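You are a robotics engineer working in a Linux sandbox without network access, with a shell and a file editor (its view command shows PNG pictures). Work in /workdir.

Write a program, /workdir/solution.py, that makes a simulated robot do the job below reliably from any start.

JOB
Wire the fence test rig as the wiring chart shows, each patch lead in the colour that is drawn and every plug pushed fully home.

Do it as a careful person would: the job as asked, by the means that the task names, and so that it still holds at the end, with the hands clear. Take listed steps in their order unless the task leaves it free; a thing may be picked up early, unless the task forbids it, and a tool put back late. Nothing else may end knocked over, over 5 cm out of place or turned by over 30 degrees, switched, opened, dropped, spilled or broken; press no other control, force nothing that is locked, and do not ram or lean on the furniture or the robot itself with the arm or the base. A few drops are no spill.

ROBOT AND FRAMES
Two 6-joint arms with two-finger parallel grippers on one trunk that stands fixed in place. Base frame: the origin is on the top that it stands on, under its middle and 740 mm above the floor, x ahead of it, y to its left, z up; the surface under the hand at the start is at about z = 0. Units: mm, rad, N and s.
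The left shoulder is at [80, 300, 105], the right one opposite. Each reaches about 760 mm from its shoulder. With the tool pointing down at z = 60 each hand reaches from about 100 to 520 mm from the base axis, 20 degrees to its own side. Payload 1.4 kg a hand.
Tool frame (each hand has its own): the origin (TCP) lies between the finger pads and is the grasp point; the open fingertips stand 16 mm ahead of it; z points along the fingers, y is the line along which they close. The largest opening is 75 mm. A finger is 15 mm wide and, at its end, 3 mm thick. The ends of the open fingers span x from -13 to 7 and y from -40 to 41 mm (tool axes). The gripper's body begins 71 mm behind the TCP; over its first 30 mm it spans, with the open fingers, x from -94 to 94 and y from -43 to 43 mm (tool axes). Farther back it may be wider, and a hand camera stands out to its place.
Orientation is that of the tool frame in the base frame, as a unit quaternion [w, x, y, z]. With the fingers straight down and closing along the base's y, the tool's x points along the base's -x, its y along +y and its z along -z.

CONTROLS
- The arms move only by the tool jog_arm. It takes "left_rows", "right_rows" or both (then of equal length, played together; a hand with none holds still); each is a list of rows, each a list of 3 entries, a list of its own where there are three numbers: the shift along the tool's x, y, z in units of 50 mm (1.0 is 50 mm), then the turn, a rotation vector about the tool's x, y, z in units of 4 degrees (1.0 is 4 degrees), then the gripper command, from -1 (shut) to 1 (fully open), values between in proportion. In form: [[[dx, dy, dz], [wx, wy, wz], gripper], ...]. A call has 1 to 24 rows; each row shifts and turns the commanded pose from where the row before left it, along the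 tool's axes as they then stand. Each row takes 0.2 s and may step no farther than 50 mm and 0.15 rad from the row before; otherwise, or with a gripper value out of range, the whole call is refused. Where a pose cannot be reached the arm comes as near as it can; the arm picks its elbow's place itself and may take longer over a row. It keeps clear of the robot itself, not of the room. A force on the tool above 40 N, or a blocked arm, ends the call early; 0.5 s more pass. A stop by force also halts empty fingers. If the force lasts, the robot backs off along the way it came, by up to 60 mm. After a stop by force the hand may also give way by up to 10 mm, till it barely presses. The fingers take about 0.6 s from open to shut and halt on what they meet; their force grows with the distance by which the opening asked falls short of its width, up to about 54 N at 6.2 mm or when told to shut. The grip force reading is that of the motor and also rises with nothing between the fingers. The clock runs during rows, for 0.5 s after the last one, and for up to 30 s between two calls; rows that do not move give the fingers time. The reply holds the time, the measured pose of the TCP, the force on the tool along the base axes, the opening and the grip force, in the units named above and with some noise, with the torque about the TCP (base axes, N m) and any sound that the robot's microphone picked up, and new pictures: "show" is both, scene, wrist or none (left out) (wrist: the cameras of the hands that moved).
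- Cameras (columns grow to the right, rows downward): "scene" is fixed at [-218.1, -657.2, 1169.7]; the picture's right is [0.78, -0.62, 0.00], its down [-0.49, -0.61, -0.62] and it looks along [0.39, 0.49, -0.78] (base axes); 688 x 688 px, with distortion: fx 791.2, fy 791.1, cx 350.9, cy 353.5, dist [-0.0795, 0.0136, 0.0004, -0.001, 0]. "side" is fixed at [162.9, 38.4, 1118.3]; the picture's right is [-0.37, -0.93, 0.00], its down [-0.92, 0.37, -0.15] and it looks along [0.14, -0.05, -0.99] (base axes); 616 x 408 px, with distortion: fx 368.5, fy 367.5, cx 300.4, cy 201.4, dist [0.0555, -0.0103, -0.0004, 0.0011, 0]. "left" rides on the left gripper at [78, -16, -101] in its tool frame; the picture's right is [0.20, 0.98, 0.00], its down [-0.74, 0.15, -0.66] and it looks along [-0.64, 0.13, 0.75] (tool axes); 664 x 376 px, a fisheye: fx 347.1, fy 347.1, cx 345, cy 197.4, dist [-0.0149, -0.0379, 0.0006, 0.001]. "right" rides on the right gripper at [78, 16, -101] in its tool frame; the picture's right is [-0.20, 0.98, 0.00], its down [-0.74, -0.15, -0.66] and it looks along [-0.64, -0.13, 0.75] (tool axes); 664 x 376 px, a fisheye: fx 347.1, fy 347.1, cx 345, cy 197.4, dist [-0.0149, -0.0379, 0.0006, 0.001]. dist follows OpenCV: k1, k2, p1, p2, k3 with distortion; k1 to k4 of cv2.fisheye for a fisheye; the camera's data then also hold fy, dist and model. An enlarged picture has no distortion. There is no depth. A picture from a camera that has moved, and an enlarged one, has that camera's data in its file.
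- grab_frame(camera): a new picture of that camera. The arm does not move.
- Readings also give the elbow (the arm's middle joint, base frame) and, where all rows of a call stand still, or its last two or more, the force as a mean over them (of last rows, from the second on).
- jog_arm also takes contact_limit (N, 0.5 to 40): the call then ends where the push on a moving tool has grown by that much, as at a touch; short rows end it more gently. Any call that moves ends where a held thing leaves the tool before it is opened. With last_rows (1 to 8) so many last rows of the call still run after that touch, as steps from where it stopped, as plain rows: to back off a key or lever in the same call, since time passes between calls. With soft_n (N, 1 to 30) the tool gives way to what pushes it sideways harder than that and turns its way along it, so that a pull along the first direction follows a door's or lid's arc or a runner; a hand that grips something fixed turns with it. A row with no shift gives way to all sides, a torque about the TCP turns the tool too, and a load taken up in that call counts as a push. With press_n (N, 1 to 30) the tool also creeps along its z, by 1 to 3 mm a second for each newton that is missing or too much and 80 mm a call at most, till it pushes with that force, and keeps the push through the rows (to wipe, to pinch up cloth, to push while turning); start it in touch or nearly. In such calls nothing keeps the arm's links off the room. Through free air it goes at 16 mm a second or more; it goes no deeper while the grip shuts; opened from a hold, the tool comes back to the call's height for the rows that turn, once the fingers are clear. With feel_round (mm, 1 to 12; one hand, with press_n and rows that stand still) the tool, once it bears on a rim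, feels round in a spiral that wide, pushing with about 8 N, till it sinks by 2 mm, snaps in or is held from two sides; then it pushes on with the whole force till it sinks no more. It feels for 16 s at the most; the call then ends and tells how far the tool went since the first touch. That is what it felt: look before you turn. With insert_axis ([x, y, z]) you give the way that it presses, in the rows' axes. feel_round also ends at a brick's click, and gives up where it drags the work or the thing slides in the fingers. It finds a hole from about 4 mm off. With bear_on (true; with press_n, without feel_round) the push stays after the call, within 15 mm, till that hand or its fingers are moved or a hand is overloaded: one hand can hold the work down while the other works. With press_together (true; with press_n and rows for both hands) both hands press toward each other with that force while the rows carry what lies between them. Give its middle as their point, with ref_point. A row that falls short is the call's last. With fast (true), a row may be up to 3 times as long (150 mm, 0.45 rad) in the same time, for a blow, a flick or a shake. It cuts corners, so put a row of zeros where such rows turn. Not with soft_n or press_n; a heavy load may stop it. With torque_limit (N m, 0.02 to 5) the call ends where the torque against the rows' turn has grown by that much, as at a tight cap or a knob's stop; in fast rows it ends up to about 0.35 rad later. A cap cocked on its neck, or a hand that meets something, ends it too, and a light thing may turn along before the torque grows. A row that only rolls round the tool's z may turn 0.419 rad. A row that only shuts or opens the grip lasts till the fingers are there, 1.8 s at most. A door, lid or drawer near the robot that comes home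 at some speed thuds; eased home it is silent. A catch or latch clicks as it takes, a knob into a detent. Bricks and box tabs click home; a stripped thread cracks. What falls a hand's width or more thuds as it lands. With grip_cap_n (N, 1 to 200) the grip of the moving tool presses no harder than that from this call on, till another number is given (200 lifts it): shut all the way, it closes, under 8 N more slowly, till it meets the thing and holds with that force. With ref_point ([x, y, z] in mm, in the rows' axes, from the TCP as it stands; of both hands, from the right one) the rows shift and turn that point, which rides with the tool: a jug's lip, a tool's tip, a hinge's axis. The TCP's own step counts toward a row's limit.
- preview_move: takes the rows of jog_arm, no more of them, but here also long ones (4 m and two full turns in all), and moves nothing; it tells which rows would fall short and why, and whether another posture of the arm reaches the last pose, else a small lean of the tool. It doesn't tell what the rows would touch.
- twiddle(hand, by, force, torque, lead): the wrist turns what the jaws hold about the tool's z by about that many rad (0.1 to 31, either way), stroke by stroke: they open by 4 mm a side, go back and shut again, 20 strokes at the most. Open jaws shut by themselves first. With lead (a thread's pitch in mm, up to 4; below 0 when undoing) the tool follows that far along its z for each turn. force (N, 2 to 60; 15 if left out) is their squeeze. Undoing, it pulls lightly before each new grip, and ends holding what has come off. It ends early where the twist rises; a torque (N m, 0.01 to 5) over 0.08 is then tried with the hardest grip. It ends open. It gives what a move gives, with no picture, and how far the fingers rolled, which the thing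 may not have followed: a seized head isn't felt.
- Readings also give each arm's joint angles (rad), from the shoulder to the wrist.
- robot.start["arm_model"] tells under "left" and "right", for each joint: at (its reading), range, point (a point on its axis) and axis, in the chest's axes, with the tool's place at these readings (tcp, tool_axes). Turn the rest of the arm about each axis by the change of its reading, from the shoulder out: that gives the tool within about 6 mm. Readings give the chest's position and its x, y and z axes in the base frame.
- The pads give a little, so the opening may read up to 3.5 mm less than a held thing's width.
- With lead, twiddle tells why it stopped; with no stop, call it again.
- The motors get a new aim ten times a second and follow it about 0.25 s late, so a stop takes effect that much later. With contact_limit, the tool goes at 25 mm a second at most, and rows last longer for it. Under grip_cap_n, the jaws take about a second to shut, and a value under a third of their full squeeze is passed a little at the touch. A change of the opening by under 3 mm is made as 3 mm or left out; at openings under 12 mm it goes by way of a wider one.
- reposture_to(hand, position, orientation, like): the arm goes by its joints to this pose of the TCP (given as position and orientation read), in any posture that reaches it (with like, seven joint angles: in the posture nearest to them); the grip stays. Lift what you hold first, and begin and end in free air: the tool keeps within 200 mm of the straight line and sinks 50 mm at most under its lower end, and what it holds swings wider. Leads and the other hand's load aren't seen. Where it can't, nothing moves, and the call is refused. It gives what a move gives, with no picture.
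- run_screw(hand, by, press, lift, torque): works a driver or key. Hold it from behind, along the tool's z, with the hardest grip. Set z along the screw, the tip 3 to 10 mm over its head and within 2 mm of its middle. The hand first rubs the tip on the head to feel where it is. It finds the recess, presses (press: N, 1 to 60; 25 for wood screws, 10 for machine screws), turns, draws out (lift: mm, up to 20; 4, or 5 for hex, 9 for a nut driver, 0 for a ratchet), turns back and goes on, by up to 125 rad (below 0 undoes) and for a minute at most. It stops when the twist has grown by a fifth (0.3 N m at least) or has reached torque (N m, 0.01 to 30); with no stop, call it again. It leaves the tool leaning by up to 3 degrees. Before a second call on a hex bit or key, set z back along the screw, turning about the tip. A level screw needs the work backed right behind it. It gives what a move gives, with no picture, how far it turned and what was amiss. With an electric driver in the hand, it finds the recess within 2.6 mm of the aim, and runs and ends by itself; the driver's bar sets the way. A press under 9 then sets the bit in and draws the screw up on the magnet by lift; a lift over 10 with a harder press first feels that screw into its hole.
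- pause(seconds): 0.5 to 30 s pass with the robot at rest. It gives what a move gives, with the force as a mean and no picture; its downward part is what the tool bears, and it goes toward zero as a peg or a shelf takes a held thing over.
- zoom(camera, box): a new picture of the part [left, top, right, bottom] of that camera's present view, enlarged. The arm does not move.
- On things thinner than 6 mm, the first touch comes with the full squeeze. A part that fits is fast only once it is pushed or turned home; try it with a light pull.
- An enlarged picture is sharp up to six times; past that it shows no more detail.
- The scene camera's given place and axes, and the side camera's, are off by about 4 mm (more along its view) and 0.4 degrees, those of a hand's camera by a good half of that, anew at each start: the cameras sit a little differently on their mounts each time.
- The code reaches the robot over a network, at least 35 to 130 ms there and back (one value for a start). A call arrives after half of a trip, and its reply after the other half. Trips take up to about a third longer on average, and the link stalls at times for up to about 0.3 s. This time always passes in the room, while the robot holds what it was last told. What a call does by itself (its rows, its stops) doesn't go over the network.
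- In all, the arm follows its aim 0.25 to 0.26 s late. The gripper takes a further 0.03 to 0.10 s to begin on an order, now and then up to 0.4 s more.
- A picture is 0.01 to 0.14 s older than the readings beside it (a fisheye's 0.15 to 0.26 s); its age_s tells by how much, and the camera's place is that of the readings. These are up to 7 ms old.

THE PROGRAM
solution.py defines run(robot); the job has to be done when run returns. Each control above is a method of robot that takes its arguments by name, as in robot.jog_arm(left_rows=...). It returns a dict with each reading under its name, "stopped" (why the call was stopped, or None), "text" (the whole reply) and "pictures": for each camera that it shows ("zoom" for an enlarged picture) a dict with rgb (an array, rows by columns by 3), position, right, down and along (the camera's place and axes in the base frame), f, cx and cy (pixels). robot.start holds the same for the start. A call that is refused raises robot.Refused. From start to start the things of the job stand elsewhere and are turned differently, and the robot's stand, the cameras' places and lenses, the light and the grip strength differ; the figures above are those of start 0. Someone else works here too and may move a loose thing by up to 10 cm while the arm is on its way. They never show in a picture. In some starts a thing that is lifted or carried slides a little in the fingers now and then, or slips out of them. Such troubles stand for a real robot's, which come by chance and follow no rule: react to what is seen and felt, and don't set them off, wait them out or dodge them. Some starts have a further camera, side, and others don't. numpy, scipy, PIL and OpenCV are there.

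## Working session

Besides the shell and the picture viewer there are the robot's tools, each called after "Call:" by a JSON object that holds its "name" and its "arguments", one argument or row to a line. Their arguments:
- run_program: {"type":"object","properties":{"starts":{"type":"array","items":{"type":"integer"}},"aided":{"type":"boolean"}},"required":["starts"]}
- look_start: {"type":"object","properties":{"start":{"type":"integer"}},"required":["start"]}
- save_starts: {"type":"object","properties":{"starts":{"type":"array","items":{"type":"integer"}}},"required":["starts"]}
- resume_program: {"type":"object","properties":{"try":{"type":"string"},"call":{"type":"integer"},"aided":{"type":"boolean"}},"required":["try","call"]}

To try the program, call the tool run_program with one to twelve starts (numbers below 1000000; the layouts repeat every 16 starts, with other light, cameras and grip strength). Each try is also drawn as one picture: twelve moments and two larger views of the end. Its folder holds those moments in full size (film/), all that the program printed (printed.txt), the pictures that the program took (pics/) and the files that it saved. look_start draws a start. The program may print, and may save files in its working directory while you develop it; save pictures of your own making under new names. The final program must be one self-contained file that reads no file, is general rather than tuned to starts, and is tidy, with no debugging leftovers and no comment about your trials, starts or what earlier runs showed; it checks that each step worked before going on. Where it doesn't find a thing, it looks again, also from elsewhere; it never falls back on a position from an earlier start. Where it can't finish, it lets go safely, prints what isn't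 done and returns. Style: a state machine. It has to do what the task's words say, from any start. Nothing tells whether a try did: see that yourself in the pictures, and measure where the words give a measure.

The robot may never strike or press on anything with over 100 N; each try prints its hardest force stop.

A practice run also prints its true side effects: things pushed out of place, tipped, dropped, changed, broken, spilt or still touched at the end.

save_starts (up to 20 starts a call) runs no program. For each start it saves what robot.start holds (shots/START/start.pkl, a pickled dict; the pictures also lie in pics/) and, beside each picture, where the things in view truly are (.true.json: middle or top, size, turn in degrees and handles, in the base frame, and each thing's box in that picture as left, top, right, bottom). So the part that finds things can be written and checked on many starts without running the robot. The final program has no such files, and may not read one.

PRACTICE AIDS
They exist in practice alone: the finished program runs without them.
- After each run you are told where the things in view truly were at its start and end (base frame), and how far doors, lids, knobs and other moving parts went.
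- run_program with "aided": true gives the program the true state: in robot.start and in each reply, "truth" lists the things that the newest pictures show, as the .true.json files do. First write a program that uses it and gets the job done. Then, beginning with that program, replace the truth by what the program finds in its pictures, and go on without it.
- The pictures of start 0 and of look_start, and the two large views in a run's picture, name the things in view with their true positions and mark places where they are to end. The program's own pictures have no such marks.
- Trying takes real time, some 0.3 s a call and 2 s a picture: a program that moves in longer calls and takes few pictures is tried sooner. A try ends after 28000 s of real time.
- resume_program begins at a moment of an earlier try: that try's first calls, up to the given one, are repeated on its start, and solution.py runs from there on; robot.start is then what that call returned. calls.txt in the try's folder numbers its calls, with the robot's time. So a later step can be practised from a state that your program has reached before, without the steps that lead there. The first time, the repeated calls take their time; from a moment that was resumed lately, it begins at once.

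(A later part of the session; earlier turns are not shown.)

Call:
{"name": "run_program", "arguments": {
  "starts": [0,1,7,3,6,8,9,10,12,13,14,15]
}}

```text
start 0: the program did not end by itself; ended at 598 s after 232 calls; force stops 0; side effects: none; picture: runs/020_start0/film.png
truly, at the start (base frame, mm): red patch lead middle [206.0, 272.0, 3.0]; red plug middle [314.0, 252.0, 7.0], turned -114.0 degrees; red plug middle [294.0, 207.0, 7.0], turned -114.0 degrees; black patch lead middle [282.0, 417.0, 3.0]; black plug middle [393.0, 415.0, 7.0], turned -104.0 degrees; black plug middle [380.0, 366.0, 7.0], turned -104.0 degrees; red patch lead middle [230.0, -12.0, 5.0]; red plug middle [322.0, 47.0, 7.0], turned -68.0 degrees; red plug middle [339.0, 4.0, 7.0], turned -73.0 degrees; black patch lead middle [270.0, 125.0, 3.0]; black plug middle [370.0, 172.0, 7.0], turned -78.0 degrees; black plug middle [381.0, 124.0, 7.0], turned -78.0 degrees; red patch lead middle [252.0, -293.0, 6.0]; red plug middle [349.0, -243.0, 7.0], turned -74.0 degrees; red plug middle [362.0, -284.0, 8.0], turned -77.0 degrees; black patch lead middle [247.0, -49.0, 3.0]
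truly, at the end (base frame, mm): red patch lead middle [323.0, 201.0, 18.0]; red plug middle [414.0, 312.0, 35.0], turned -90.0 degrees; red plug middle [414.0, 90.0, 35.0], turned -90.0 degrees; black patch lead middle [282.0, 417.0, 3.0]; black plug middle [393.0, 415.0, 7.0], turned -104.0 degrees; black plug middle [380.0, 366.0, 7.0], turned -104.0 degrees; red patch lead middle [230.0, -12.0, 5.0]; red plug middle [322.0, 47.0, 7.0], turned -68.0 degrees; red plug middle [339.0, 4.0, 7.0], turned -73.0 degrees; black patch lead middle [189.0, -460.0, 5.0]; black plug middle [299.0, -479.0, 9.0], turned -107.0 degrees; black plug middle [284.0, -457.0, 8.0], turned -73.0 degrees; red patch lead middle [464.0, -473.0, 3.0]; red plug middle [578.0, -485.0, 8.0], turned -105.0 degrees; red plug middle [558.0, -514.0, 8.0], turned -99.0 degrees; black patch lead middle [247.0, -49.0, 3.0]

start 1: the program ran to its end; ended at 2071 s after 704 calls; force stops 0; side effects: none; picture: runs/020_start1/film.png
truly, at the start (base frame, mm): red patch lead middle [321.0, 219.0, 3.0]; red plug middle [425.0, 256.0, 7.0], turned -84.0 degrees; red plug middle [430.0, 207.0, 7.0], turned -79.0 degrees; black patch lead middle [228.0, 287.0, 3.0]; black plug middle [307.0, 365.0, 7.0], turned -59.0 degrees; black plug middle [333.0, 322.0, 7.0], turned -59.0 degrees; red patch lead middle [283.0, 15.0, 3.0]; red plug middle [385.0, 57.0, 7.0], turned -81.0 degrees; red plug middle [393.0, 8.0, 7.0], turned -81.0 degrees; black patch lead middle [275.0, 145.0, 3.0]; black plug middle [382.0, 170.0, 7.0], turned -89.0 degrees; black plug middle [383.0, 120.0, 7.0], turned -91.0 degrees; red patch lead middle [311.0, -309.0, 3.0]; red plug middle [407.0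, -255.0, 7.0], turned -74.0 degrees; red plug middle [421.0, -303.0, 7.0], turned -74.0 degrees; black patch lead middle [287.0, -84.0, 3.0]
truly, at the end (base frame, mm): red patch lead middle [366.0, 110.0, 17.0]; red plug middle [464.0, 202.0, 35.0], turned -90.0 degrees; red plug middle [464.0, 22.0, 35.0], turned -90.0 degrees; black patch lead middle [364.0, 189.0, 13.0]; black plug middle [464.0, 278.0, 35.0], turned -90.0 degrees; black plug middle [452.0, 69.0, 8.0], turned -114.0 degrees; red patch lead middle [361.0, -120.0, 20.0]; red plug middle [464.0, -46.0, 35.0], turned -90.0 degrees; red plug middle [464.0, -193.0, 35.0], turned -90.0 degrees; black patch lead middle [366.0, 79.0, 17.0]; black plug middle [464.0, 168.0, 35.0], turned -90.0 degrees; black plug middle [464.0, -12.0, 35.0], turned -90.0 degrees; red patch lead middle [372.0, 201.0, 20.0]; red plug middle [464.0, 312.0, 35.0], turned -90.0 degrees; red plug middle [464.0, 90.0, 35.0], turned -90.0 degrees; black patch lead middle [362.0, -99.0, 18.0]
[704] The rig is wired as the chart shows.

start 7: the simulator could not run this start; take another

start 3: the simulator could not run this start; take another

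start 6: the simulator could not run this start; take another

start 8: the simulator could not run this start; take another

start 9: the program ran to its end; ended at 2166 s after 726 calls; force stops 0; side effects: none; picture: runs/020_start9/film.png
truly, at the start (base frame, mm): red patch lead middle [252.0, 243.0, 3.0]; red plug middle [360.0, 265.0, 7.0], turned -92.0 degrees; red plug middle [359.0, 215.0, 7.0], turned -92.0 degrees; black patch lead middle [296.0, 340.0, 3.0]; black plug middle [405.0, 355.0, 7.0], turned -96.0 degrees; black plug middle [400.0, 305.0, 7.0], turned -96.0 degrees; red patch lead middle [280.0, 44.0, 3.0]; red plug middle [389.0, 62.0, 7.0], turned -94.0 degrees; red plug middle [386.0, 12.0, 7.0], turned -94.0 degrees; black patch lead middle [232.0, 126.0, 3.0]; black plug middle [341.0, 147.0, 7.0], turned -93.0 degrees; black plug middle [338.0, 97.0, 7.0], turned -93.0 degrees; red patch lead middle [303.0, -334.0, 3.0]; red plug middle [390.0, -266.0, 7.0], turned -65.0 degrees; red plug middle [411.0, -311.0, 7.0], turned -65.0 degrees; black patch lead middle [306.0, -65.0, 5.0]
truly, at the end (base frame, mm): red patch lead middle [372.0, 201.0, 21.0]; red plug middle [464.0, 312.0, 35.0], turned -90.0 degrees; red plug middle [464.0, 90.0, 35.0], turned -90.0 degrees; black patch lead middle [372.0, 167.0, 21.0]; black plug middle [464.0, 278.0, 35.0], turned -90.0 degrees; black plug middle [464.0, 56.0, 35.0], turned -90.0 degrees; red patch lead middle [366.0, 111.0, 18.0]; red plug middle [464.0, 202.0, 35.0], turned -90.0 degrees; red plug middle [464.0, 22.0, 35.0], turned -90.0 degrees; black patch lead middle [359.0, -121.0, 18.0]; black plug middle [464.0, -80.0, 35.0], turned -90.0 degrees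; black plug middle [464.0, -159.0, 35.0], turned -90.0 degrees; red patch lead middle [361.0, -120.0, 20.0]; red plug middle [464.0, -46.0, 35.0], turned -90.0 degrees; red plug middle [464.0, -193.0, 35.0], turned -90.0 degrees; black patch lead middle [365.0, 79.0, 19.0]
[726] The rig is wired as the chart shows.

start 10: the program ran to its end; ended at 1793 s after 620 calls; force stops 0; side effects: none; picture: runs/020_start10/film.png
truly, at the start (base frame, mm): red patch lead middle [237.0, 319.0, 3.0]; red plug middle [347.0, 322.0, 7.0], turned -102.0 degrees; red plug middle [337.0, 273.0, 7.0], turned -102.0 degrees; black patch lead middle [390.0, 405.0, 3.0]; black plug middle [475.0, 475.0, 7.0], turned -64.0 degrees; black plug middle [497.0, 430.0, 7.0], turned -64.0 degrees; red patch lead middle [290.0, 109.0, 3.0]; red plug middle [399.0, 95.0, 7.0], turned -111.0 degrees; red plug middle [381.0, 48.0, 7.0], turned -111.0 degrees; black patch lead middle [319.0, 231.0, 3.0]; black plug middle [424.0, 265.0, 7.0], turned -85.0 degrees; black plug middle [428.0, 215.0, 7.0], turned -85.0 degrees; red patch lead middle [208.0, -140.0, 3.0]; red plug middle [317.0, -125.0, 7.0], turned -96.0 degrees; red plug middle [312.0, -175.0, 8.0], turned -96.0 degrees; black patch lead middle [285.0, -46.0, 3.0]
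truly, at the end (base frame, mm): red patch lead middle [372.0, 250.0, 20.0]; red plug middle [464.0, 362.0, 35.0], turned -90.0 degrees; red plug middle [464.0, 140.0, 35.0], turned -90.0 degrees; black patch lead middle [365.0, 128.0, 19.0]; black plug middle [464.0, 218.0, 35.0], turned -90.0 degrees; black plug middle [464.0, 38.0, 35.0], turned -90.0 degrees; red patch lead middle [366.0, 161.0, 17.0]; red plug middle [464.0, 252.0, 35.0], turned -90.0 degrees; red plug middle [464.0, 72.0, 35.0], turned -90.0 degrees; black patch lead middle [417.0, 187.0, 59.0]; black plug middle [463.0, 328.0, 35.0], turned -89.0 degrees; black plug middle [464.0, 106.0, 35.0], turned -90.0 degrees; red patch lead middle [361.0, -70.0, 21.0]; red plug middle [464.0, 4.0, 35.0], turned -90.0 degrees; red plug middle [464.0, -143.0, 35.0], turned -90.0 degrees; black patch lead middle [358.0, -67.0, 18.0]
[620] The rig is wired as the chart shows.

start 12: the program ran to its end; ended at 2161 s after 720 calls; force stops 0; side effects: none; picture: runs/020_start12/film.png
truly, at the start (base frame, mm): red patch lead middle [255.0, 123.0, 5.0]; red plug middle [360.0, 91.0, 8.0], turned -120.0 degrees; red plug middle [338.0, 52.0, 8.0], turned -122.0 degrees; black patch lead middle [243.0, 103.0, 4.0]; black plug middle [312.0, 189.0, 8.0], turned -53.0 degrees; black plug middle [343.0, 149.0, 8.0], turned -51.0 degrees; red patch lead middle [270.0, -85.0, 3.0]; red plug middle [380.0, -91.0, 7.0], turned -106.0 degrees; red plug middle [366.0, -139.0, 7.0], turned -106.0 degrees; black patch lead middle [301.0, -1.0, 3.0]; black plug middle [410.0, 14.0, 7.0], turned -95.0 degrees; black plug middle [406.0, -36.0, 7.0], turned -95.0 degrees; red patch lead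 middle [290.0, -416.0, 3.0]; red plug middle [396.0, -385.0, 7.0], turned -87.0 degrees; red plug middle [398.0, -435.0, 7.0], turned -87.0 degrees; black patch lead middle [310.0, -210.0, 3.0]
truly, at the end (base frame, mm): red patch lead middle [366.0, -36.0, 18.0]; red plug middle [464.0, 52.0, 35.0], turned -90.0 degrees; red plug middle [464.0, -128.0, 35.0], turned -90.0 degrees; black patch lead middle [372.0, 16.0, 23.0]; black plug middle [464.0, -94.0, 35.0], turned 90.0 degrees; black plug middle [464.0, 128.0, 35.0], turned 90.0 degrees; red patch lead middle [372.0, 50.0, 22.0]; red plug middle [464.0, 162.0, 35.0], turned -90.0 degrees; red plug middle [464.0, -60.0, 35.0], turned -90.0 degrees; black patch lead middle [366.0, -72.0, 17.0]; black plug middle [464.0, 18.0, 35.0], turned -90.0 degrees; black plug middle [464.0, -162.0, 35.0], turned -90.0 degrees; red patch lead middle [361.0, -269.0, 21.0]; red plug middle [464.0, -196.0, 35.0], turned -90.0 degrees; red plug middle [464.0, -343.0, 35.0], turned -90.0 degrees; black patch lead middle [358.0, -271.0, 18.0]
[720] The rig is wired as the chart shows.

start 13: the simulator could not run this start; take another

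start 14: the simulator could not run this start; take another

start 15: the simulator could not run this start; take another
```

```bash
cd /workdir; ls; ls runs | tail -20; wc -l src/*.py; ls runs/020_start1 | head -20
```

```text
__pycache__
dev
pics
runs
shots
solution.py
src
src_v17
src_v19
start0
v
017_start7
018_start2
019_start0
019_start1
019_start2
019_start4
019_start5
019_start7
020_start0
020_start1
020_start10
020_start12
020_start13
020_start14
020_start15
020_start3
020_start6
020_start7
020_start8
020_start9
   216 src/m1_geom.py
   340 src/m2_rig.py
   247 src/m3_bench.py
   173 src/m4_fit.py
   241 src/m5_arms.py
    95 src/m6_leads.py
   464 src/m7_plan.py
   466 src/m8_job.py
  2242 total
calls.txt
film
film.png
fit_0072.jpg
fit_0092.jpg
fit_0099.jpg
fit_0105.jpg
fit_0114.jpg
fit_0121.jpg
fit_0127.jpg
fit_0136.jpg
fit_0143.jpg
fit_0149.jpg
fit_0159.jpg
fit_0166.jpg
fit_0172.jpg
fit_0185.jpg
fit_0192.jpg
fit_0198.jpg
fit_0209.jpg
```

```bash
cd /workdir; cat src/m8_job.py
```

```text
# ---------------------------------------------------------------- the job, as a state machine

class State(enum.Enum):
    CALIBRATE = enum.auto()
    SURVEY = enum.auto()
    CHOOSE = enum.auto()
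    INSPECT = enum.auto()
    GRASP = enum.auto()
    AIM = enum.auto()
    SEEK = enum.auto()
    PRESS = enum.auto()
    RELEASE = enum.auto()
    RELAY = enum.auto()
    LAY_DOWN = enum.auto()
    TUG = enum.auto()
    CHECK = enum.auto()
    RESEAT = enum.auto()
    RECOVER = enum.auto()
    FINISH = enum.auto()
    DONE = enum.auto()


class Job:
    """One method for each state; each returns the next state."""
    SEARCH_POSES = [  # of the left hand (x, y, z, heading, tilt), mirrored for the right
        (240, 130, 140, -0.3, 0.5), (260, 60, 120, -0.1, 0.45), (220, 220, 170, -0.6, 0.5), (200, 120, 170, 0., 0.6),
        (280, 100, 150, 0.3, 0.4), (280, 100, 150, -0.7, 0.4)]
    CALIBRATION_POSES = [  # of the left hand (distance from the rig, y, z, heading, tilt, roll)
        (190, 40, 90, -0.5, 0.7, -0.43), (110, 40, 90, 0., 0., 0.), (110, 170, 90, -0.5, 0.35, 0.43),
        (270, 170, 160, 0., 0.7, -0.43), (110, 170, 90, 0.5, 0.7, -0.43), (110, 170, 90, 0.5, 0.7, 0.43),
        (110, 300, 90, -0.5, 0.7, -0.43), (90, 250, 70, 0., 0.7, 0.)]
    ENOUGH = 0.55  # a view's worth at which the bench is seen well
    RECOVERIES = 12  # stopped moves after which the job is given up

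    def __init__(self, robot):
        self.cell = Cell(robot)
        self.calibration = self.cell.calibration
        self.bench = self.planner = self.move = self.arm = self.hole = self.line = None
        self.posts, self.leads, self.doubtful, self.checked = [], [], [], False
        self.moves = self.searches = self.unseen = self.recoveries = self.attempts = 0

    @property
    def rig(self):
        return self.calibration.rig

    def run(self, state=State.CALIBRATE):
        while state is not State.DONE:
            try:
                state = getattr(self, state.name.lower())()
            except (Blocked, self.cell.robot.Refused) as trouble:
                print('%s: %s' % (state.name.lower(), trouble))
                self.recoveries += 1
                state = State.DONE if state is State.FINISH else State.RECOVER

    # -------- getting to know the rig

    def calibrate(self):
        if not all(self.find_rig(arm) and self.calibrate_arm(arm) for arm in self.cell.arms.values()):
            print('The rig was not found.')
            return State.FINISH
        for view in list(self.calibration.sightings):
            self.calibration.note(view, measure_sockets(view, self.calibration.rig, 3.))
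        self.calibration.solve()
        self.bench = Bench(self.calibration, self.cell.filled)
        self.planner = Planner(self.cell, self.bench)
        for hand, depth, y, heading in itertools.product(HANDS, range(-70, 360, 70), range(-60, 660, 90), (-0.9, 0., 0.9)):
            position = np.array([self.rig.origin[0] - depth, y * self.cell.arms[hand].side, 160.])
            q = self.cell.reach(hand, position, tool_axes(heading, 0.1), PICK_OPENING, 25.)
            if q is not None and self.bench.in_zone(position):
                worth = self.bench.worth(self.cell.imagine(hand, q, PICK_OPENING), Bench.COARSE)
                self.posts.append((hand, q, position, cv2.erode(worth, np.ones((3, 3)))))
        return State.SURVEY

    def find_rig(self, arm):
        """Looks about until this arm's camera has seen the charge controller twice."""
        count = 0
        for x, y, z, heading, tilt in self.SEARCH_POSES:
            q = self.cell.reach(arm.hand, np.array([x, y * arm.side, z]), tool_axes(heading * arm.side, tilt),
                                WIDE_OPEN, 20.)
            if q is not None and count < 2:
                self.cell.travel(arm, q)
                view = self.cell.look(arm)
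                self.calibration.note(view, find_controller(view))
                count += view in self.calibration.sightings
        if count:
            if self.calibration.rig is None:
                self.calibration.guess_rig()
            self.calibration.solve(1.5)
        return count > 0

    def calibrate_arm(self, arm):
        """Measures the sockets from many sides, and the fingertips in the same pictures."""
        calibration = self.calibration
        views = [view for view in calibration.sightings if view.hand == arm.hand]
        for view in views:
            calibration.note(view, measure_sockets(view, calibration.rig, 8.))
        calibration.solve(0.3)
        for distance, y, z, heading, tilt, roll in self.CALIBRATION_POSES:
            rot = tool_axes(heading * arm.side, 0.) @ turn([-roll * arm.side, 0., 0.]) @ turn([0., -tilt, 0.])
            face = calibration.rig.socket('BAT -')[0]
            choices = [self.cell.reach(arm.hand, np.array([face - distance - back, y * arm.side, z + back / 2]), rot,
                                       WIDE_OPEN, 30.) for back in (0., 25., 50.)]
            for q in [q for q in choices if q is not None][:1]:
                self.cell.travel(arm, q)
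                views.append(self.cell.look(arm))
                calibration.note(views[-1], measure_sockets(views[-1], calibration.rig, 10.))
                calibration.solve(0.3)
        tips = [find_fingertip([calibration.place(view) for view in views], side) for side in (-1, 1)]
        calibration.fingertips += [(arm.hand,) + tip for tip in tips if tip is not None]
        return calibration.solve(0.3) < 0.02 and sum(view in calibration.sightings for view in views) >= 4

    # -------- finding the leads

    def survey(self):
        """Takes pictures from above until the parts of the bench that may have changed are seen."""
        posts, wanted = list(self.posts), np.maximum(self.bench.interest, 0.4 * (self.searches > 1))
        random = np.random.default_rng(self.moves + self.searches)
        luck = list(random.uniform(1. if self.searches < 2 else 0.5, 1., len(posts)))
        while posts:
            quality = cv2.resize(self.bench.quality, wanted.shape[::-1], interpolation=cv2.INTER_AREA)
            need = wanted * (1 - quality / 0.6)
            gains = np.array([(need * np.maximum(np.minimum(worth, self.ENOUGH) - quality, 0)).sum()
                              for _, _, _, worth in posts])
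            if gains.max() < (3.5 if self.searches else 11.):
                break
            ways = np.array([np.linalg.norm(self.cell.arms[hand].pose[0] - position) + 300 * self.cell.arms[hand].parked
                             for hand, _, position, _ in posts])
            best = int(np.argmax(gains * luck / (1 + ways / 700)))
            (hand, q, _, _), _ = posts.pop(best), luck.pop(best)
            try:
                self.cell.travel(self.cell.arms[hand], q, PICK_OPENING)
            except NoWay:
                continue
            self.bench.add(self.steadied(self.cell.look(self.cell.arms[hand])))
        return State.CHOOSE

    def steadied(self, view):
        """Uses the sockets in a view to better the calibration and the view's own pose."""
        sockets = measure_sockets(view, self.rig, 7., self.cell.filled)
        if len(sockets) > 2 and len(self.calibration.sightings) < 44:
            self.calibration.note(view, sockets)
            self.calibration.solve(rounds=2)
        self.calibration.refine(view, sockets)
        return view

    def choose(self):
        """Pairs the plugs up and picks the next move; looks harder first if some have gone missing."""
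        if self.moves >= 70 or len(self.cell.filled) == len(SOCKETS):
            return State.FINISH if self.checked or self.moves >= 70 else State.CHECK
        if self.cell.pops:
            return State.CHECK
        found = [lead for colour in COLOURS for lead in find_leads(self.bench, colour, self.leads)]
        unseen = len(SOCKETS) - len(self.cell.filled) - sum(len(lead.loose) for lead in found)
        self.move = self.planner.choose(found) if unseen <= self.unseen or self.searches > 1 else None
        if self.move is None:
            self.searches += 1
            if self.searches > 1:
                self.bench.forget()
            return State.SURVEY if self.searches <= 4 else State.FINISH
        self.leads, self.arm, self.unseen = found, self.cell.arms[self.move.grip.hand], unseen
        self.moves, self.searches, self.attempts, self.checked = self.moves + 1, 0, 0, False
        return State.INSPECT if self.move.piece is None else State.TUG

    def disturbed(self, margin=55.):
        """Forgets the part of the bench that the present move may have changed."""
        move, hand = self.move, self.arm.pose[0][None]
        before = np.vstack([move.lead.outline] + [end_point(self.rig, end) for end in move.lead.ends])
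        if move.landing is None:
            self.bench.forget(np.vstack([before, hand, hand - 190 * self.rig.axes[:, 0]]), margin)
        else:
            touching = [lead.outline for lead in self.leads if beyond(lead.outline, before).min() < 10]
            self.bench.forget(np.vstack(touching + [before]), margin)
            self.bench.forget(np.vstack([move.landing.outline, hand]), margin + 25.)
            self.bench.expect(move.landing.outline)

    def setback(self, what):
        print('%s %s plug' % (what, self.move.plug.colour))
        self.planner.setbacks.append(self.move.plug.position)
        self.bench.forget(self.move.lead.outline, 110.)
        return State.SURVEY

    # -------- picking a plug up

    def inspect(self):
        """Hovers over the plug and measures how it lies."""
        move, arm = self.move, self.arm
        position, rot = move.grip.pose(move.plug)
        self.cell.travel(arm, self.cell.reach(arm.hand, position + HOVER * UP, rot, PICK_OPENING, 0.), PICK_OPENING)
        arm.settle(position + HOVER * UP, rot)
        view = self.cell.look(arm, move.plug.around((-30, 0, 32), (-21, 21)))
        plug = fit_plug(view, move.plug, (3.5, 3., 2., 0.2, 0.06, 0.09))
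        if plug.score < 0.82:
            plug = max(plug, search_plug(view, move.plug), key=lambda fit: fit.score)
        if plug.score < 0.66 or not shows_colour(view, plug):
            return self.setback('Could not make out a')
        plug.position[2] = max(REST_HEIGHT, plug.position[2] - 1.2)
        awry = abs(wrap(plug.heading - move.plug.heading)) > 0.5 or not self.planner.can_grasp(move.grip, plug)
        buried = crossed(view, plug) and not self.planner.troubles(plug)
        move.lead.ends[move.end] = plug
        if awry or buried:
            self.planner.setbacks += [plug.position] * (3 if buried else 1)
            self.bench.correct(plug)
            return State.CHOOSE
        return State.GRASP

    def grasp(self):
        move, arm = self.move, self.arm
        position, rot = move.grip.pose(move.plug, 0.8 + 3.7 * (self.planner.troubles(move.plug) % 2))
        arm.slide(position + 19 * UP, rot, 2)
        arm.slide(position, rot, 4, 2)
        lying = move.plug.into(*arm.pose)
        arm.grip(0.)
        if not self.holding():
            arm.grip(PICK_OPENING - 4)
            arm.slide(position + HOVER * UP, rot, 3)
            return self.setback('Got no clean hold of a')
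        pin = unit(lying.axes[:, 0] * [1, 0, 1])
        arm.held = Plug(lying.colour, lying.position * [1, 0, 1], np.array([pin, [0, 1, 0], np.cross(pin, [0, 1, 0])]).T)
        return State.AIM if move.socket else State.RELAY if move.flight else State.LAY_DOWN

    def holding(self):
        return 12.2 < self.arm.width < 15.2

    # -------- plugging it in

    def tip(self):
        """The held pin's tip from the hole, in the rig's axes."""
        return (self.arm.held.out_of(*self.arm.pose).at(PIN_END) - self.hole) @ self.rig.axes

    def joints_at(self, offset):
        return self.arm.joints_for(*plugging_pose(self.arm.held, self.rig, self.hole, offset))

    def aim(self):
        """Holds the pin before the socket and measures both in one picture."""
        arm, name = self.arm, self.move.socket
        self.attempts += 1
        self.hole = self.rig.socket(name) if self.attempts == 1 else self.hole
        pose = plugging_pose(arm.held, self.rig, self.hole, (-10., 0., 0.))
        goal = self.cell.reach(arm.hand, *pose, 14., 3.)
        if self.attempts > 6 or goal is None or self.cell.reach(
                arm.hand, *plugging_pose(arm.held, self.rig, self.hole, (SEATED, 0., 0.)), 14., 1.) is None:
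            return State.LAY_DOWN
        if self.attempts == 1:
            self.cell.travel(arm, goal)
        else:
            arm.slide(*pose, 3, 0)
        arm.settle(*pose)
        if not self.holding():
            return State.RECOVER
        names = sorted(SOCKETS, key=lambda other: (abs(SOCKETS[other][0] - SOCKETS[name][0]), other in self.cell.filled))[:2]
        guess = arm.held.out_of(*arm.pose)
        view = self.cell.look(arm, np.vstack([centre + box_corners((0,), (-15, 15), (-15, 15)) for centre in (
            guess.at(-BODY_HALF), self.rig.socket(names[0]), self.rig.socket(names[1]))]))
        plug = fit_plug(view, guess, (3., 0.6, 3., 0.2, 0.12, 0.015))
        if plug.score < 0.6:  # it may have slid in the fingers
            plug = max(plug, fit_plug(view, guess, (7., 0.8, 6., 0.2, 0.3, 0.02), 900), key=lambda fit: fit.score)
        if plug.score < 0.5:
            return State.AIM
        arm.held, self.hole = plug.into(view.tcp, view.tool), self.rig.socket(name) + socket_shift(view, self.rig, names, plug)
        turned = np.linalg.norm(turn_vector(plugging_pose(arm.held, self.rig, self.hole, 0 * UP)[1] @ pose[1].T))
        return State.SEEK if np.linalg.norm(self.tip()[1:]) < 5. and turned < 0.06 else State.AIM

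    def seek(self):
        """Wipes the pin lightly over the socket in a spiral, and feels whether it has sunk in."""
        wide = 3.2 + 0.4 * self.attempts
        self.arm.glide([self.joints_at((depth, 0., 0.)) for depth in (-8., -6., -4., -4.)])
        offsets = [(-2., 0., 0.), (0., 0., 0.), (1., 0., 0.)] + [
            (1., radius * math.cos(0.9 * k), radius * math.sin(0.9 * k)) for k, radius in enumerate(np.linspace(0.6, wide, 21))]
        self.arm.glide([self.joints_at(offset) for offset in offsets], [0., 0., 1.] + [2.] * 21)
        self.cell.heard, self.line = '', self.tip()[1:]
        if self.push((10., 10., 2), (10., 10., 2)) and self.tip()[0] > 5.:
            return State.PRESS
        return self.draw_back()

    def push(self, *strokes):
        """Moves the pin along the socket's axis by strokes of (depth, force, rows). False if it was stopped."""
        commands = [self.arm.aim]
        for depth, force, rows in strokes:
            q = self.joints_at(np.r_[depth, self.line])
            commands += list(np.linspace(commands[-1], q + self.arm.push_offset(q, force), rows + 1)[1:])
        return self.arm.send(commands[1:])

    def draw_back(self):
        self.push((5., 0., 2), (-6., -3., 3), (-12., 0., 2), (-12., 0., 1))
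        return State.AIM if self.holding() else State.RECOVER

    def press(self):
        """Pushes and eases off, each time harder, until the plug has snapped home."""
        for force in (26., 30., 34.):
            ran = self.push((12., force, 4), (12., force, 2), (SEATED, 0., 5), (SEATED, 0., 1))
            if 'snap' in self.cell.heard or ran and self.tip()[0] > SEATED - 1.2:
                return State.RELEASE
            if not ran or self.tip()[0] < 5.:
                break
        return self.draw_back()

    def release(self):
        """Lets go and checks in a picture that the plug sits flush; if not, takes hold again."""
        arm, move = self.arm, self.move
        guess, (position, rot) = arm.held.out_of(*arm.pose), arm.pose
        arm.grip(24.)
        view = self.cell.look(arm, guess.at(-BODY_HALF) + box_corners((0, 27), (-16, 16), (-16, 16)))
        plug = fit_plug(view, guess, (3., 1.5, 1.5, 0.2, 0.04, 0.04))
        if plug.score > 0.6 and self.rig.to_rig(plug.at(BODY_HALF))[0] < -3. and self.attempts < 4:
            arm.grip(0.)
            arm.held, self.attempts, self.cell.heard = plug.into(view.tcp, view.tool), self.attempts + 1, ''
            return State.PRESS if self.holding() else State.RECOVER
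        arm.held = None
        arm.slide(position + 30 * UP - 5 * self.rig.axes[:, 0], rot, 3, 0)
        self.cell.filled.append(move.socket)
        self.planner.laid.clear()
        self.disturbed()
        move.lead.ends[move.end] = move.socket
        return State.RESEAT if self.doubtful else State.CHOOSE if len(self.cell.filled) == len(SOCKETS) else State.SURVEY

    # -------- making sure that the plugs have stayed in

    def check(self):
        """Looks at all the seated plugs from above, for any that have been pulled out or stand proud."""
        self.cell.pops, self.checked, self.moves = 0, True, self.moves + 1
        names = list(SOCKETS)
        for group in (names[:4], names[4:8], names[8:12], names[12:]):
            middle = np.mean([self.rig.socket(name) for name in group], 0)
            arm, group = self.cell.arms[HANDS[int(middle[1] < 0)]], [name for name in group if name in self.cell.filled]
            q = self.cell.reach(arm.hand, middle - 55 * self.rig.axes[:, 0] + 95 * UP, tool_axes(self.rig.heading, 0.), 60., 8.)
            if group and q is not None:
                self.cell.travel(arm, q, 60.)
                for first in range(0, len(group), 2):
                    self.check_plugs(arm, group[first:first + 2])
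        return State.RESEAT

    def check_plugs(self, arm, names):
        homes = [Plug(SOCKETS[name][1], self.rig.socket(name) - BODY_HALF * self.rig.axes[:, 0], self.rig.axes) for name in names]
        view = self.cell.look(arm, np.vstack([home.around((-45, 30), (-18, 18)) for home in homes]))
        for name, home in zip(names, homes):
            plug = fit_plug(view, home, (5., 1.5, 0.7, 0.2, 0.04, 0.04))
            if locate_disc(view, self.rig, name, 5.) is not None:
                self.unplugged(name)
            elif plug.score < 0.5 or not shows_colour(view, plug):
                self.doubtful.append((name, home))
            elif (home.position - plug.position) @ self.rig.axes[:, 0] > 3.:
                self.doubtful.append((name, plug))

    def unplugged(self, name):
        """Takes note that a plug has left its socket."""
        print('The plug in %s has come out' % name)
        self.cell.filled.remove(name)
        wire = next(wire for wire in CHART if name in wire)
        self.bench.forget(arch(self.rig, wire), 90.)

    def reseat(self):
        """Puts the open fingers round a doubtful plug, to look at it closely and push it home if need be."""
        if not self.doubtful:
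            return State.SURVEY if len(self.cell.filled) < len(SOCKETS) else State.CHOOSE
        name, plug = self.doubtful.pop()
        wire, self.hole = next(wire for wire in CHART if name in wire), self.rig.socket(name)
        grip = Grip(HANDS[int(self.hole[1] < 0)])
        (position, rot), arm = grip.pose(plug), self.cell.arms[grip.hand]
        self.cell.travel(arm, arm.joints_for(position + HOVER * UP, rot), 24.)
        arm.settle(position + HOVER * UP, rot)
        view = self.cell.look(arm, plug.around((-30, 0, 32), (-21, 21)))
        plug = fit_plug(view, plug, (4., 2., 1.5, 0.2, 0.06, 0.06))
        if plug.score < 0.5 and locate_disc(view, self.rig, name, 5.) is not None:
            self.unplugged(name)
        if plug.score < 0.5 or self.rig.to_rig(plug.at(BODY_HALF))[0] > -2.5:
            return State.RESEAT
        arm.slide(*grip.pose(plug), 5, 2)
        self.cell.filled.remove(name)
        spot = Plug(wire[2], self.rig.to_base([-80., -SOCKETS[name][0], REST_HEIGHT]), self.rig.axes)
        lead = Lead(wire[2], [spot if each == name else each for each in wire[:2]], arch(self.rig, wire)[:, :2])
        self.move = Move(lead, wire.index(name), grip, name)
        self.arm, self.attempts, self.checked, self.cell.heard = arm, 2, False, ''
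        arm.held = plug.into(*arm.pose)
        arm.grip(0.)
        self.line = self.tip()[1:]
        return State.PRESS if self.holding() else State.RELEASE

    # -------- putting things down

    def relay(self):
        """Hoists the whole lead by the held plug, carries it and folds it down at its new place."""
        self.arm.glide(list(np.linspace(self.arm.joints, self.move.flight[0], 3)[1:-1]) + self.move.flight)
        if not self.holding():
            return State.RECOVER
        self.arm.slide(*self.laying_pose(self.move.spot), 4)
        self.let_go()
        self.move.lead.ends, self.move.lead.path = self.move.landing.ends, self.move.landing.path
        return State.SURVEY

    def laying_pose(self, spot):
        held, grip = self.arm.held, self.move.grip
        rot = tool_axes(grip.heading(spot), grip.tilt)
        position = spot.position + (1.5 + BODY_HALF * abs(rot[2] @ held.axes[:, 0])) * UP - rot @ held.position
        return np.maximum(position, [-1e4, -1e4, 1. - (rot @ FINGERTIP)[2]]), rot

    def lay_down(self):
        """Lays the held plug on the move's spot, or on a clear one nearby, or back where it was."""
        arm, move = self.arm, self.move
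        spots = self.planner.spots(self.rig.along(arm.pose[0]), self.rig.heading + 0.7 * wrap(move.plug.heading - self.rig.heading))
        for spot in ([] if move.spot is None else [move.spot]) + spots[:60] + [move.plug]:
            position, rot = self.laying_pose(spot)
            over = self.cell.reach(arm.hand, position + 20 * UP, rot, PICK_OPENING, 3.)
            if over is not None and self.cell.reach(arm.hand, position, rot, PICK_OPENING, 2.) is not None:
                self.cell.travel(arm, over)
                arm.slide(position, rot, 4)
                break
        self.let_go()
        return State.SURVEY

    def let_go(self):
        """Opens the fingers wide and lifts them off the plug."""
        arm = self.arm
        laid, arm.held = arm.held.out_of(*arm.pose), None
        arm.grip(DROP_OPENING)
        position, rot = arm.pose
        arm.slide(position + HOVER * UP, rot, 3, 0)
        self.disturbed()
        self.move.lead.ends[self.move.end] = laid
        self.planner.laid.append(laid.position)

    def tug(self):
        """Pinches a cable and draws it away from the boxes."""
        move, arm = self.move, self.arm
        position, rot = move.grip.pose(move.piece, 0.)
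        self.planner.setbacks.append(move.piece.position)
        self.cell.travel(arm, self.cell.reach(arm.hand, position + HOVER * UP, rot, PICK_OPENING, 0.), 17.)
        arm.settle(position + HOVER * UP, rot)
        arm.slide(position, rot, 5, 2)
        arm.grip(0.)
        if arm.width < 6.:
            position, rot = move.grip.pose(move.spot, 12.)
            arm.slide(position, rot, 8)
        arm.grip(17.)
        arm.slide(position + HOVER * UP, rot, 3, 0)
        self.disturbed(80.)
        return State.SURVEY

    # -------- when things go wrong, and the end

    def recover(self):
        """After a drop or a stop: puts a held plug back where it lay, and looks at the whole bench anew."""
        if self.bench is None:
            return State.CALIBRATE if self.recoveries < 3 else State.FINISH
        self.bench.forget()
        if self.arm is not None and self.arm.held is not None:
            self.planner.setbacks.append(self.move.plug.position)
            if self.holding() and self.move.spot is not self.move.plug:
                self.move.spot, self.move.landing = self.move.plug, None
                return State.LAY_DOWN
            print('Lost hold of a %s plug' % self.arm.held.colour)
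            self.let_go()
        return State.SURVEY if self.recoveries <= self.RECOVERIES else State.FINISH

    def finish(self):
        for arm in self.cell.arms.values():
            if not arm.parked:
                self.cell.park(arm)
        undone = ['%s to %s (%s)' % wire for wire in CHART if not set(wire[:2]) <= set(self.cell.filled)]
        print('Not wired: ' + '; '.join(undone) if undone else 'The rig is wired as the chart shows.')
        return State.DONE


def run(robot):
    Job(robot).run()
```

```bash
cd /workdir; cat dev/n.sh; bash dev/n.sh 020_start1 | cut -c1-200 | tail -150
```

```text
#!/bin/bash
# brief notes
grep -h "MOVE\|PRINT\|STOP\|real \|press ->\|seek -> AIM\|aim -> [ALR]\|inspect -> C\|release -> P" /workdir/runs/$1/notes.txt | grep -v "press -> RELEASE" | sed 's/choose -> INSPECT //; s/cpu=[0-9.]* calls=[0-9]* //; s/; the commanded pose is now the measured one//' | grep -v "out of reach\|survey: the" | cut -c1-150
[68] t=147 MOVE 1: right yellow end 1 u=483 hd=-4 -> None RELAY u=845 d=210 hd=4 tilt 0.7 False
[88] t=214 MOVE 2: right black end 0 u=368 hd=25 -> OUT - 
[110] t=276 MOVE 3: right black end 1 u=448 hd=-5 -> ENERGISER - 
[132] t=332 MOVE 4: right red end 1 u=304 hd=13 -> ENERGISER + 
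[154] t=388 MOVE 5: left red end 0 u=266 hd=58 -> OUT + 
[180] t=457 MOVE 6: left black end 1 u=192 hd=1 -> BAT - 
[205] t=516 MOVE 7: left black end 0 u=143 hd=58 -> BATTERY - 
[227] t=593 MOVE 8: left red end 1 u=107 hd=15 -> BAT + 
[249] t=675 MOVE 9: left red end 0 u=69 hd=57 -> BATTERY + 
[273] t=751 MOVE 10: right red end 0 u=567 hd=20 -> None RELAY u=144 d=270 hd=55 tilt 0.7 False
[295] t=850 MOVE 11: right green end 0 u=677 hd=6 -> ENERGISER EARTH 
[320] t=944 MOVE 12: right green end 1 u=721 hd=-42 -> METER EARTH 
[342] t=1043 MOVE 13: right yellow end 1 u=853 hd=-14 -> None RELAY u=762 d=182 hd=4 tilt 0.7 False
[361] t=1116 MOVE 14: right yellow end 0 u=722 hd=1 -> ENERGISER FENCE 
[385] t=1181 MOVE 15: right yellow end 1 u=780 hd=-72 -> METER FENCE 
[409] t=1248 MOVE 16: right red end 0 u=145 hd=58 -> None RELAY u=304 d=270 hd=55 tilt 0.7 False
[429] t=1308 MOVE 17: left black end 0 u=-53 hd=35 -> None RELAY u=22 d=144 hd=26 tilt 0.0 False
[448] t=1380 MOVE 18: left black end 1 u=68 hd=14 -> None RELAY u=68 d=124 hd=26 tilt 0.7 False
[465] t=1433 MOVE 19: left black end 1 u=76 hd=-3 -> None RELAY u=68 d=124 hd=26 tilt 0.7 False
[482] t=1487 MOVE 20: left black end 1 u=80 hd=-22 -> None RELAY u=68 d=124 hd=26 tilt 0.7 False
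[499] t=1541 MOVE 21: left black end 1 u=67 hd=22 -> None RELAY u=68 d=124 hd=26 tilt 0.7 False
[516] t=1596 MOVE 22: left black end 0 u=0 hd=29 -> SOLAR - 
[538] t=1647 MOVE 23: left black end 1 u=101 hd=-8 -> PV - 
[545] aim -> LAY_DOWN t=1663 tip [-43.5 147.9 -27.5]
[554] t=1686 MOVE 24: left black end 1 u=111 hd=-60 -> PV - 
[569] seek -> AIM t=1726 tip [-11.8   0.9 -12.8]
[573] aim -> AIM t=1731 tip [-5.6  4.1  4.4]
[581] seek -> AIM t=1750 tip [-10.5  -0.7  -5.5]
[598] t=1785 MOVE 25: right red end 0 u=308 hd=52 -> None RELAY u=317 d=221 hd=29 tilt 0.7 False
[618] t=1843 MOVE 26: left red end 0 u=320 hd=29 -> None RELAY u=-105 d=150 hd=4 tilt 0.7 False
[642] t=1920 MOVE 27: left red end 1 u=-23 hd=-1 -> None RELAY u=34 d=124 hd=26 tilt 0.3 False
[661] t=1972 MOVE 28: left red end 1 u=32 hd=30 -> PV + 
[685] t=2025 MOVE 29: left red end 0 u=-2 hd=75 -> SOLAR + 
[704] PRINT The rig is wired as the chart shows.
[704] real 4449 s
```

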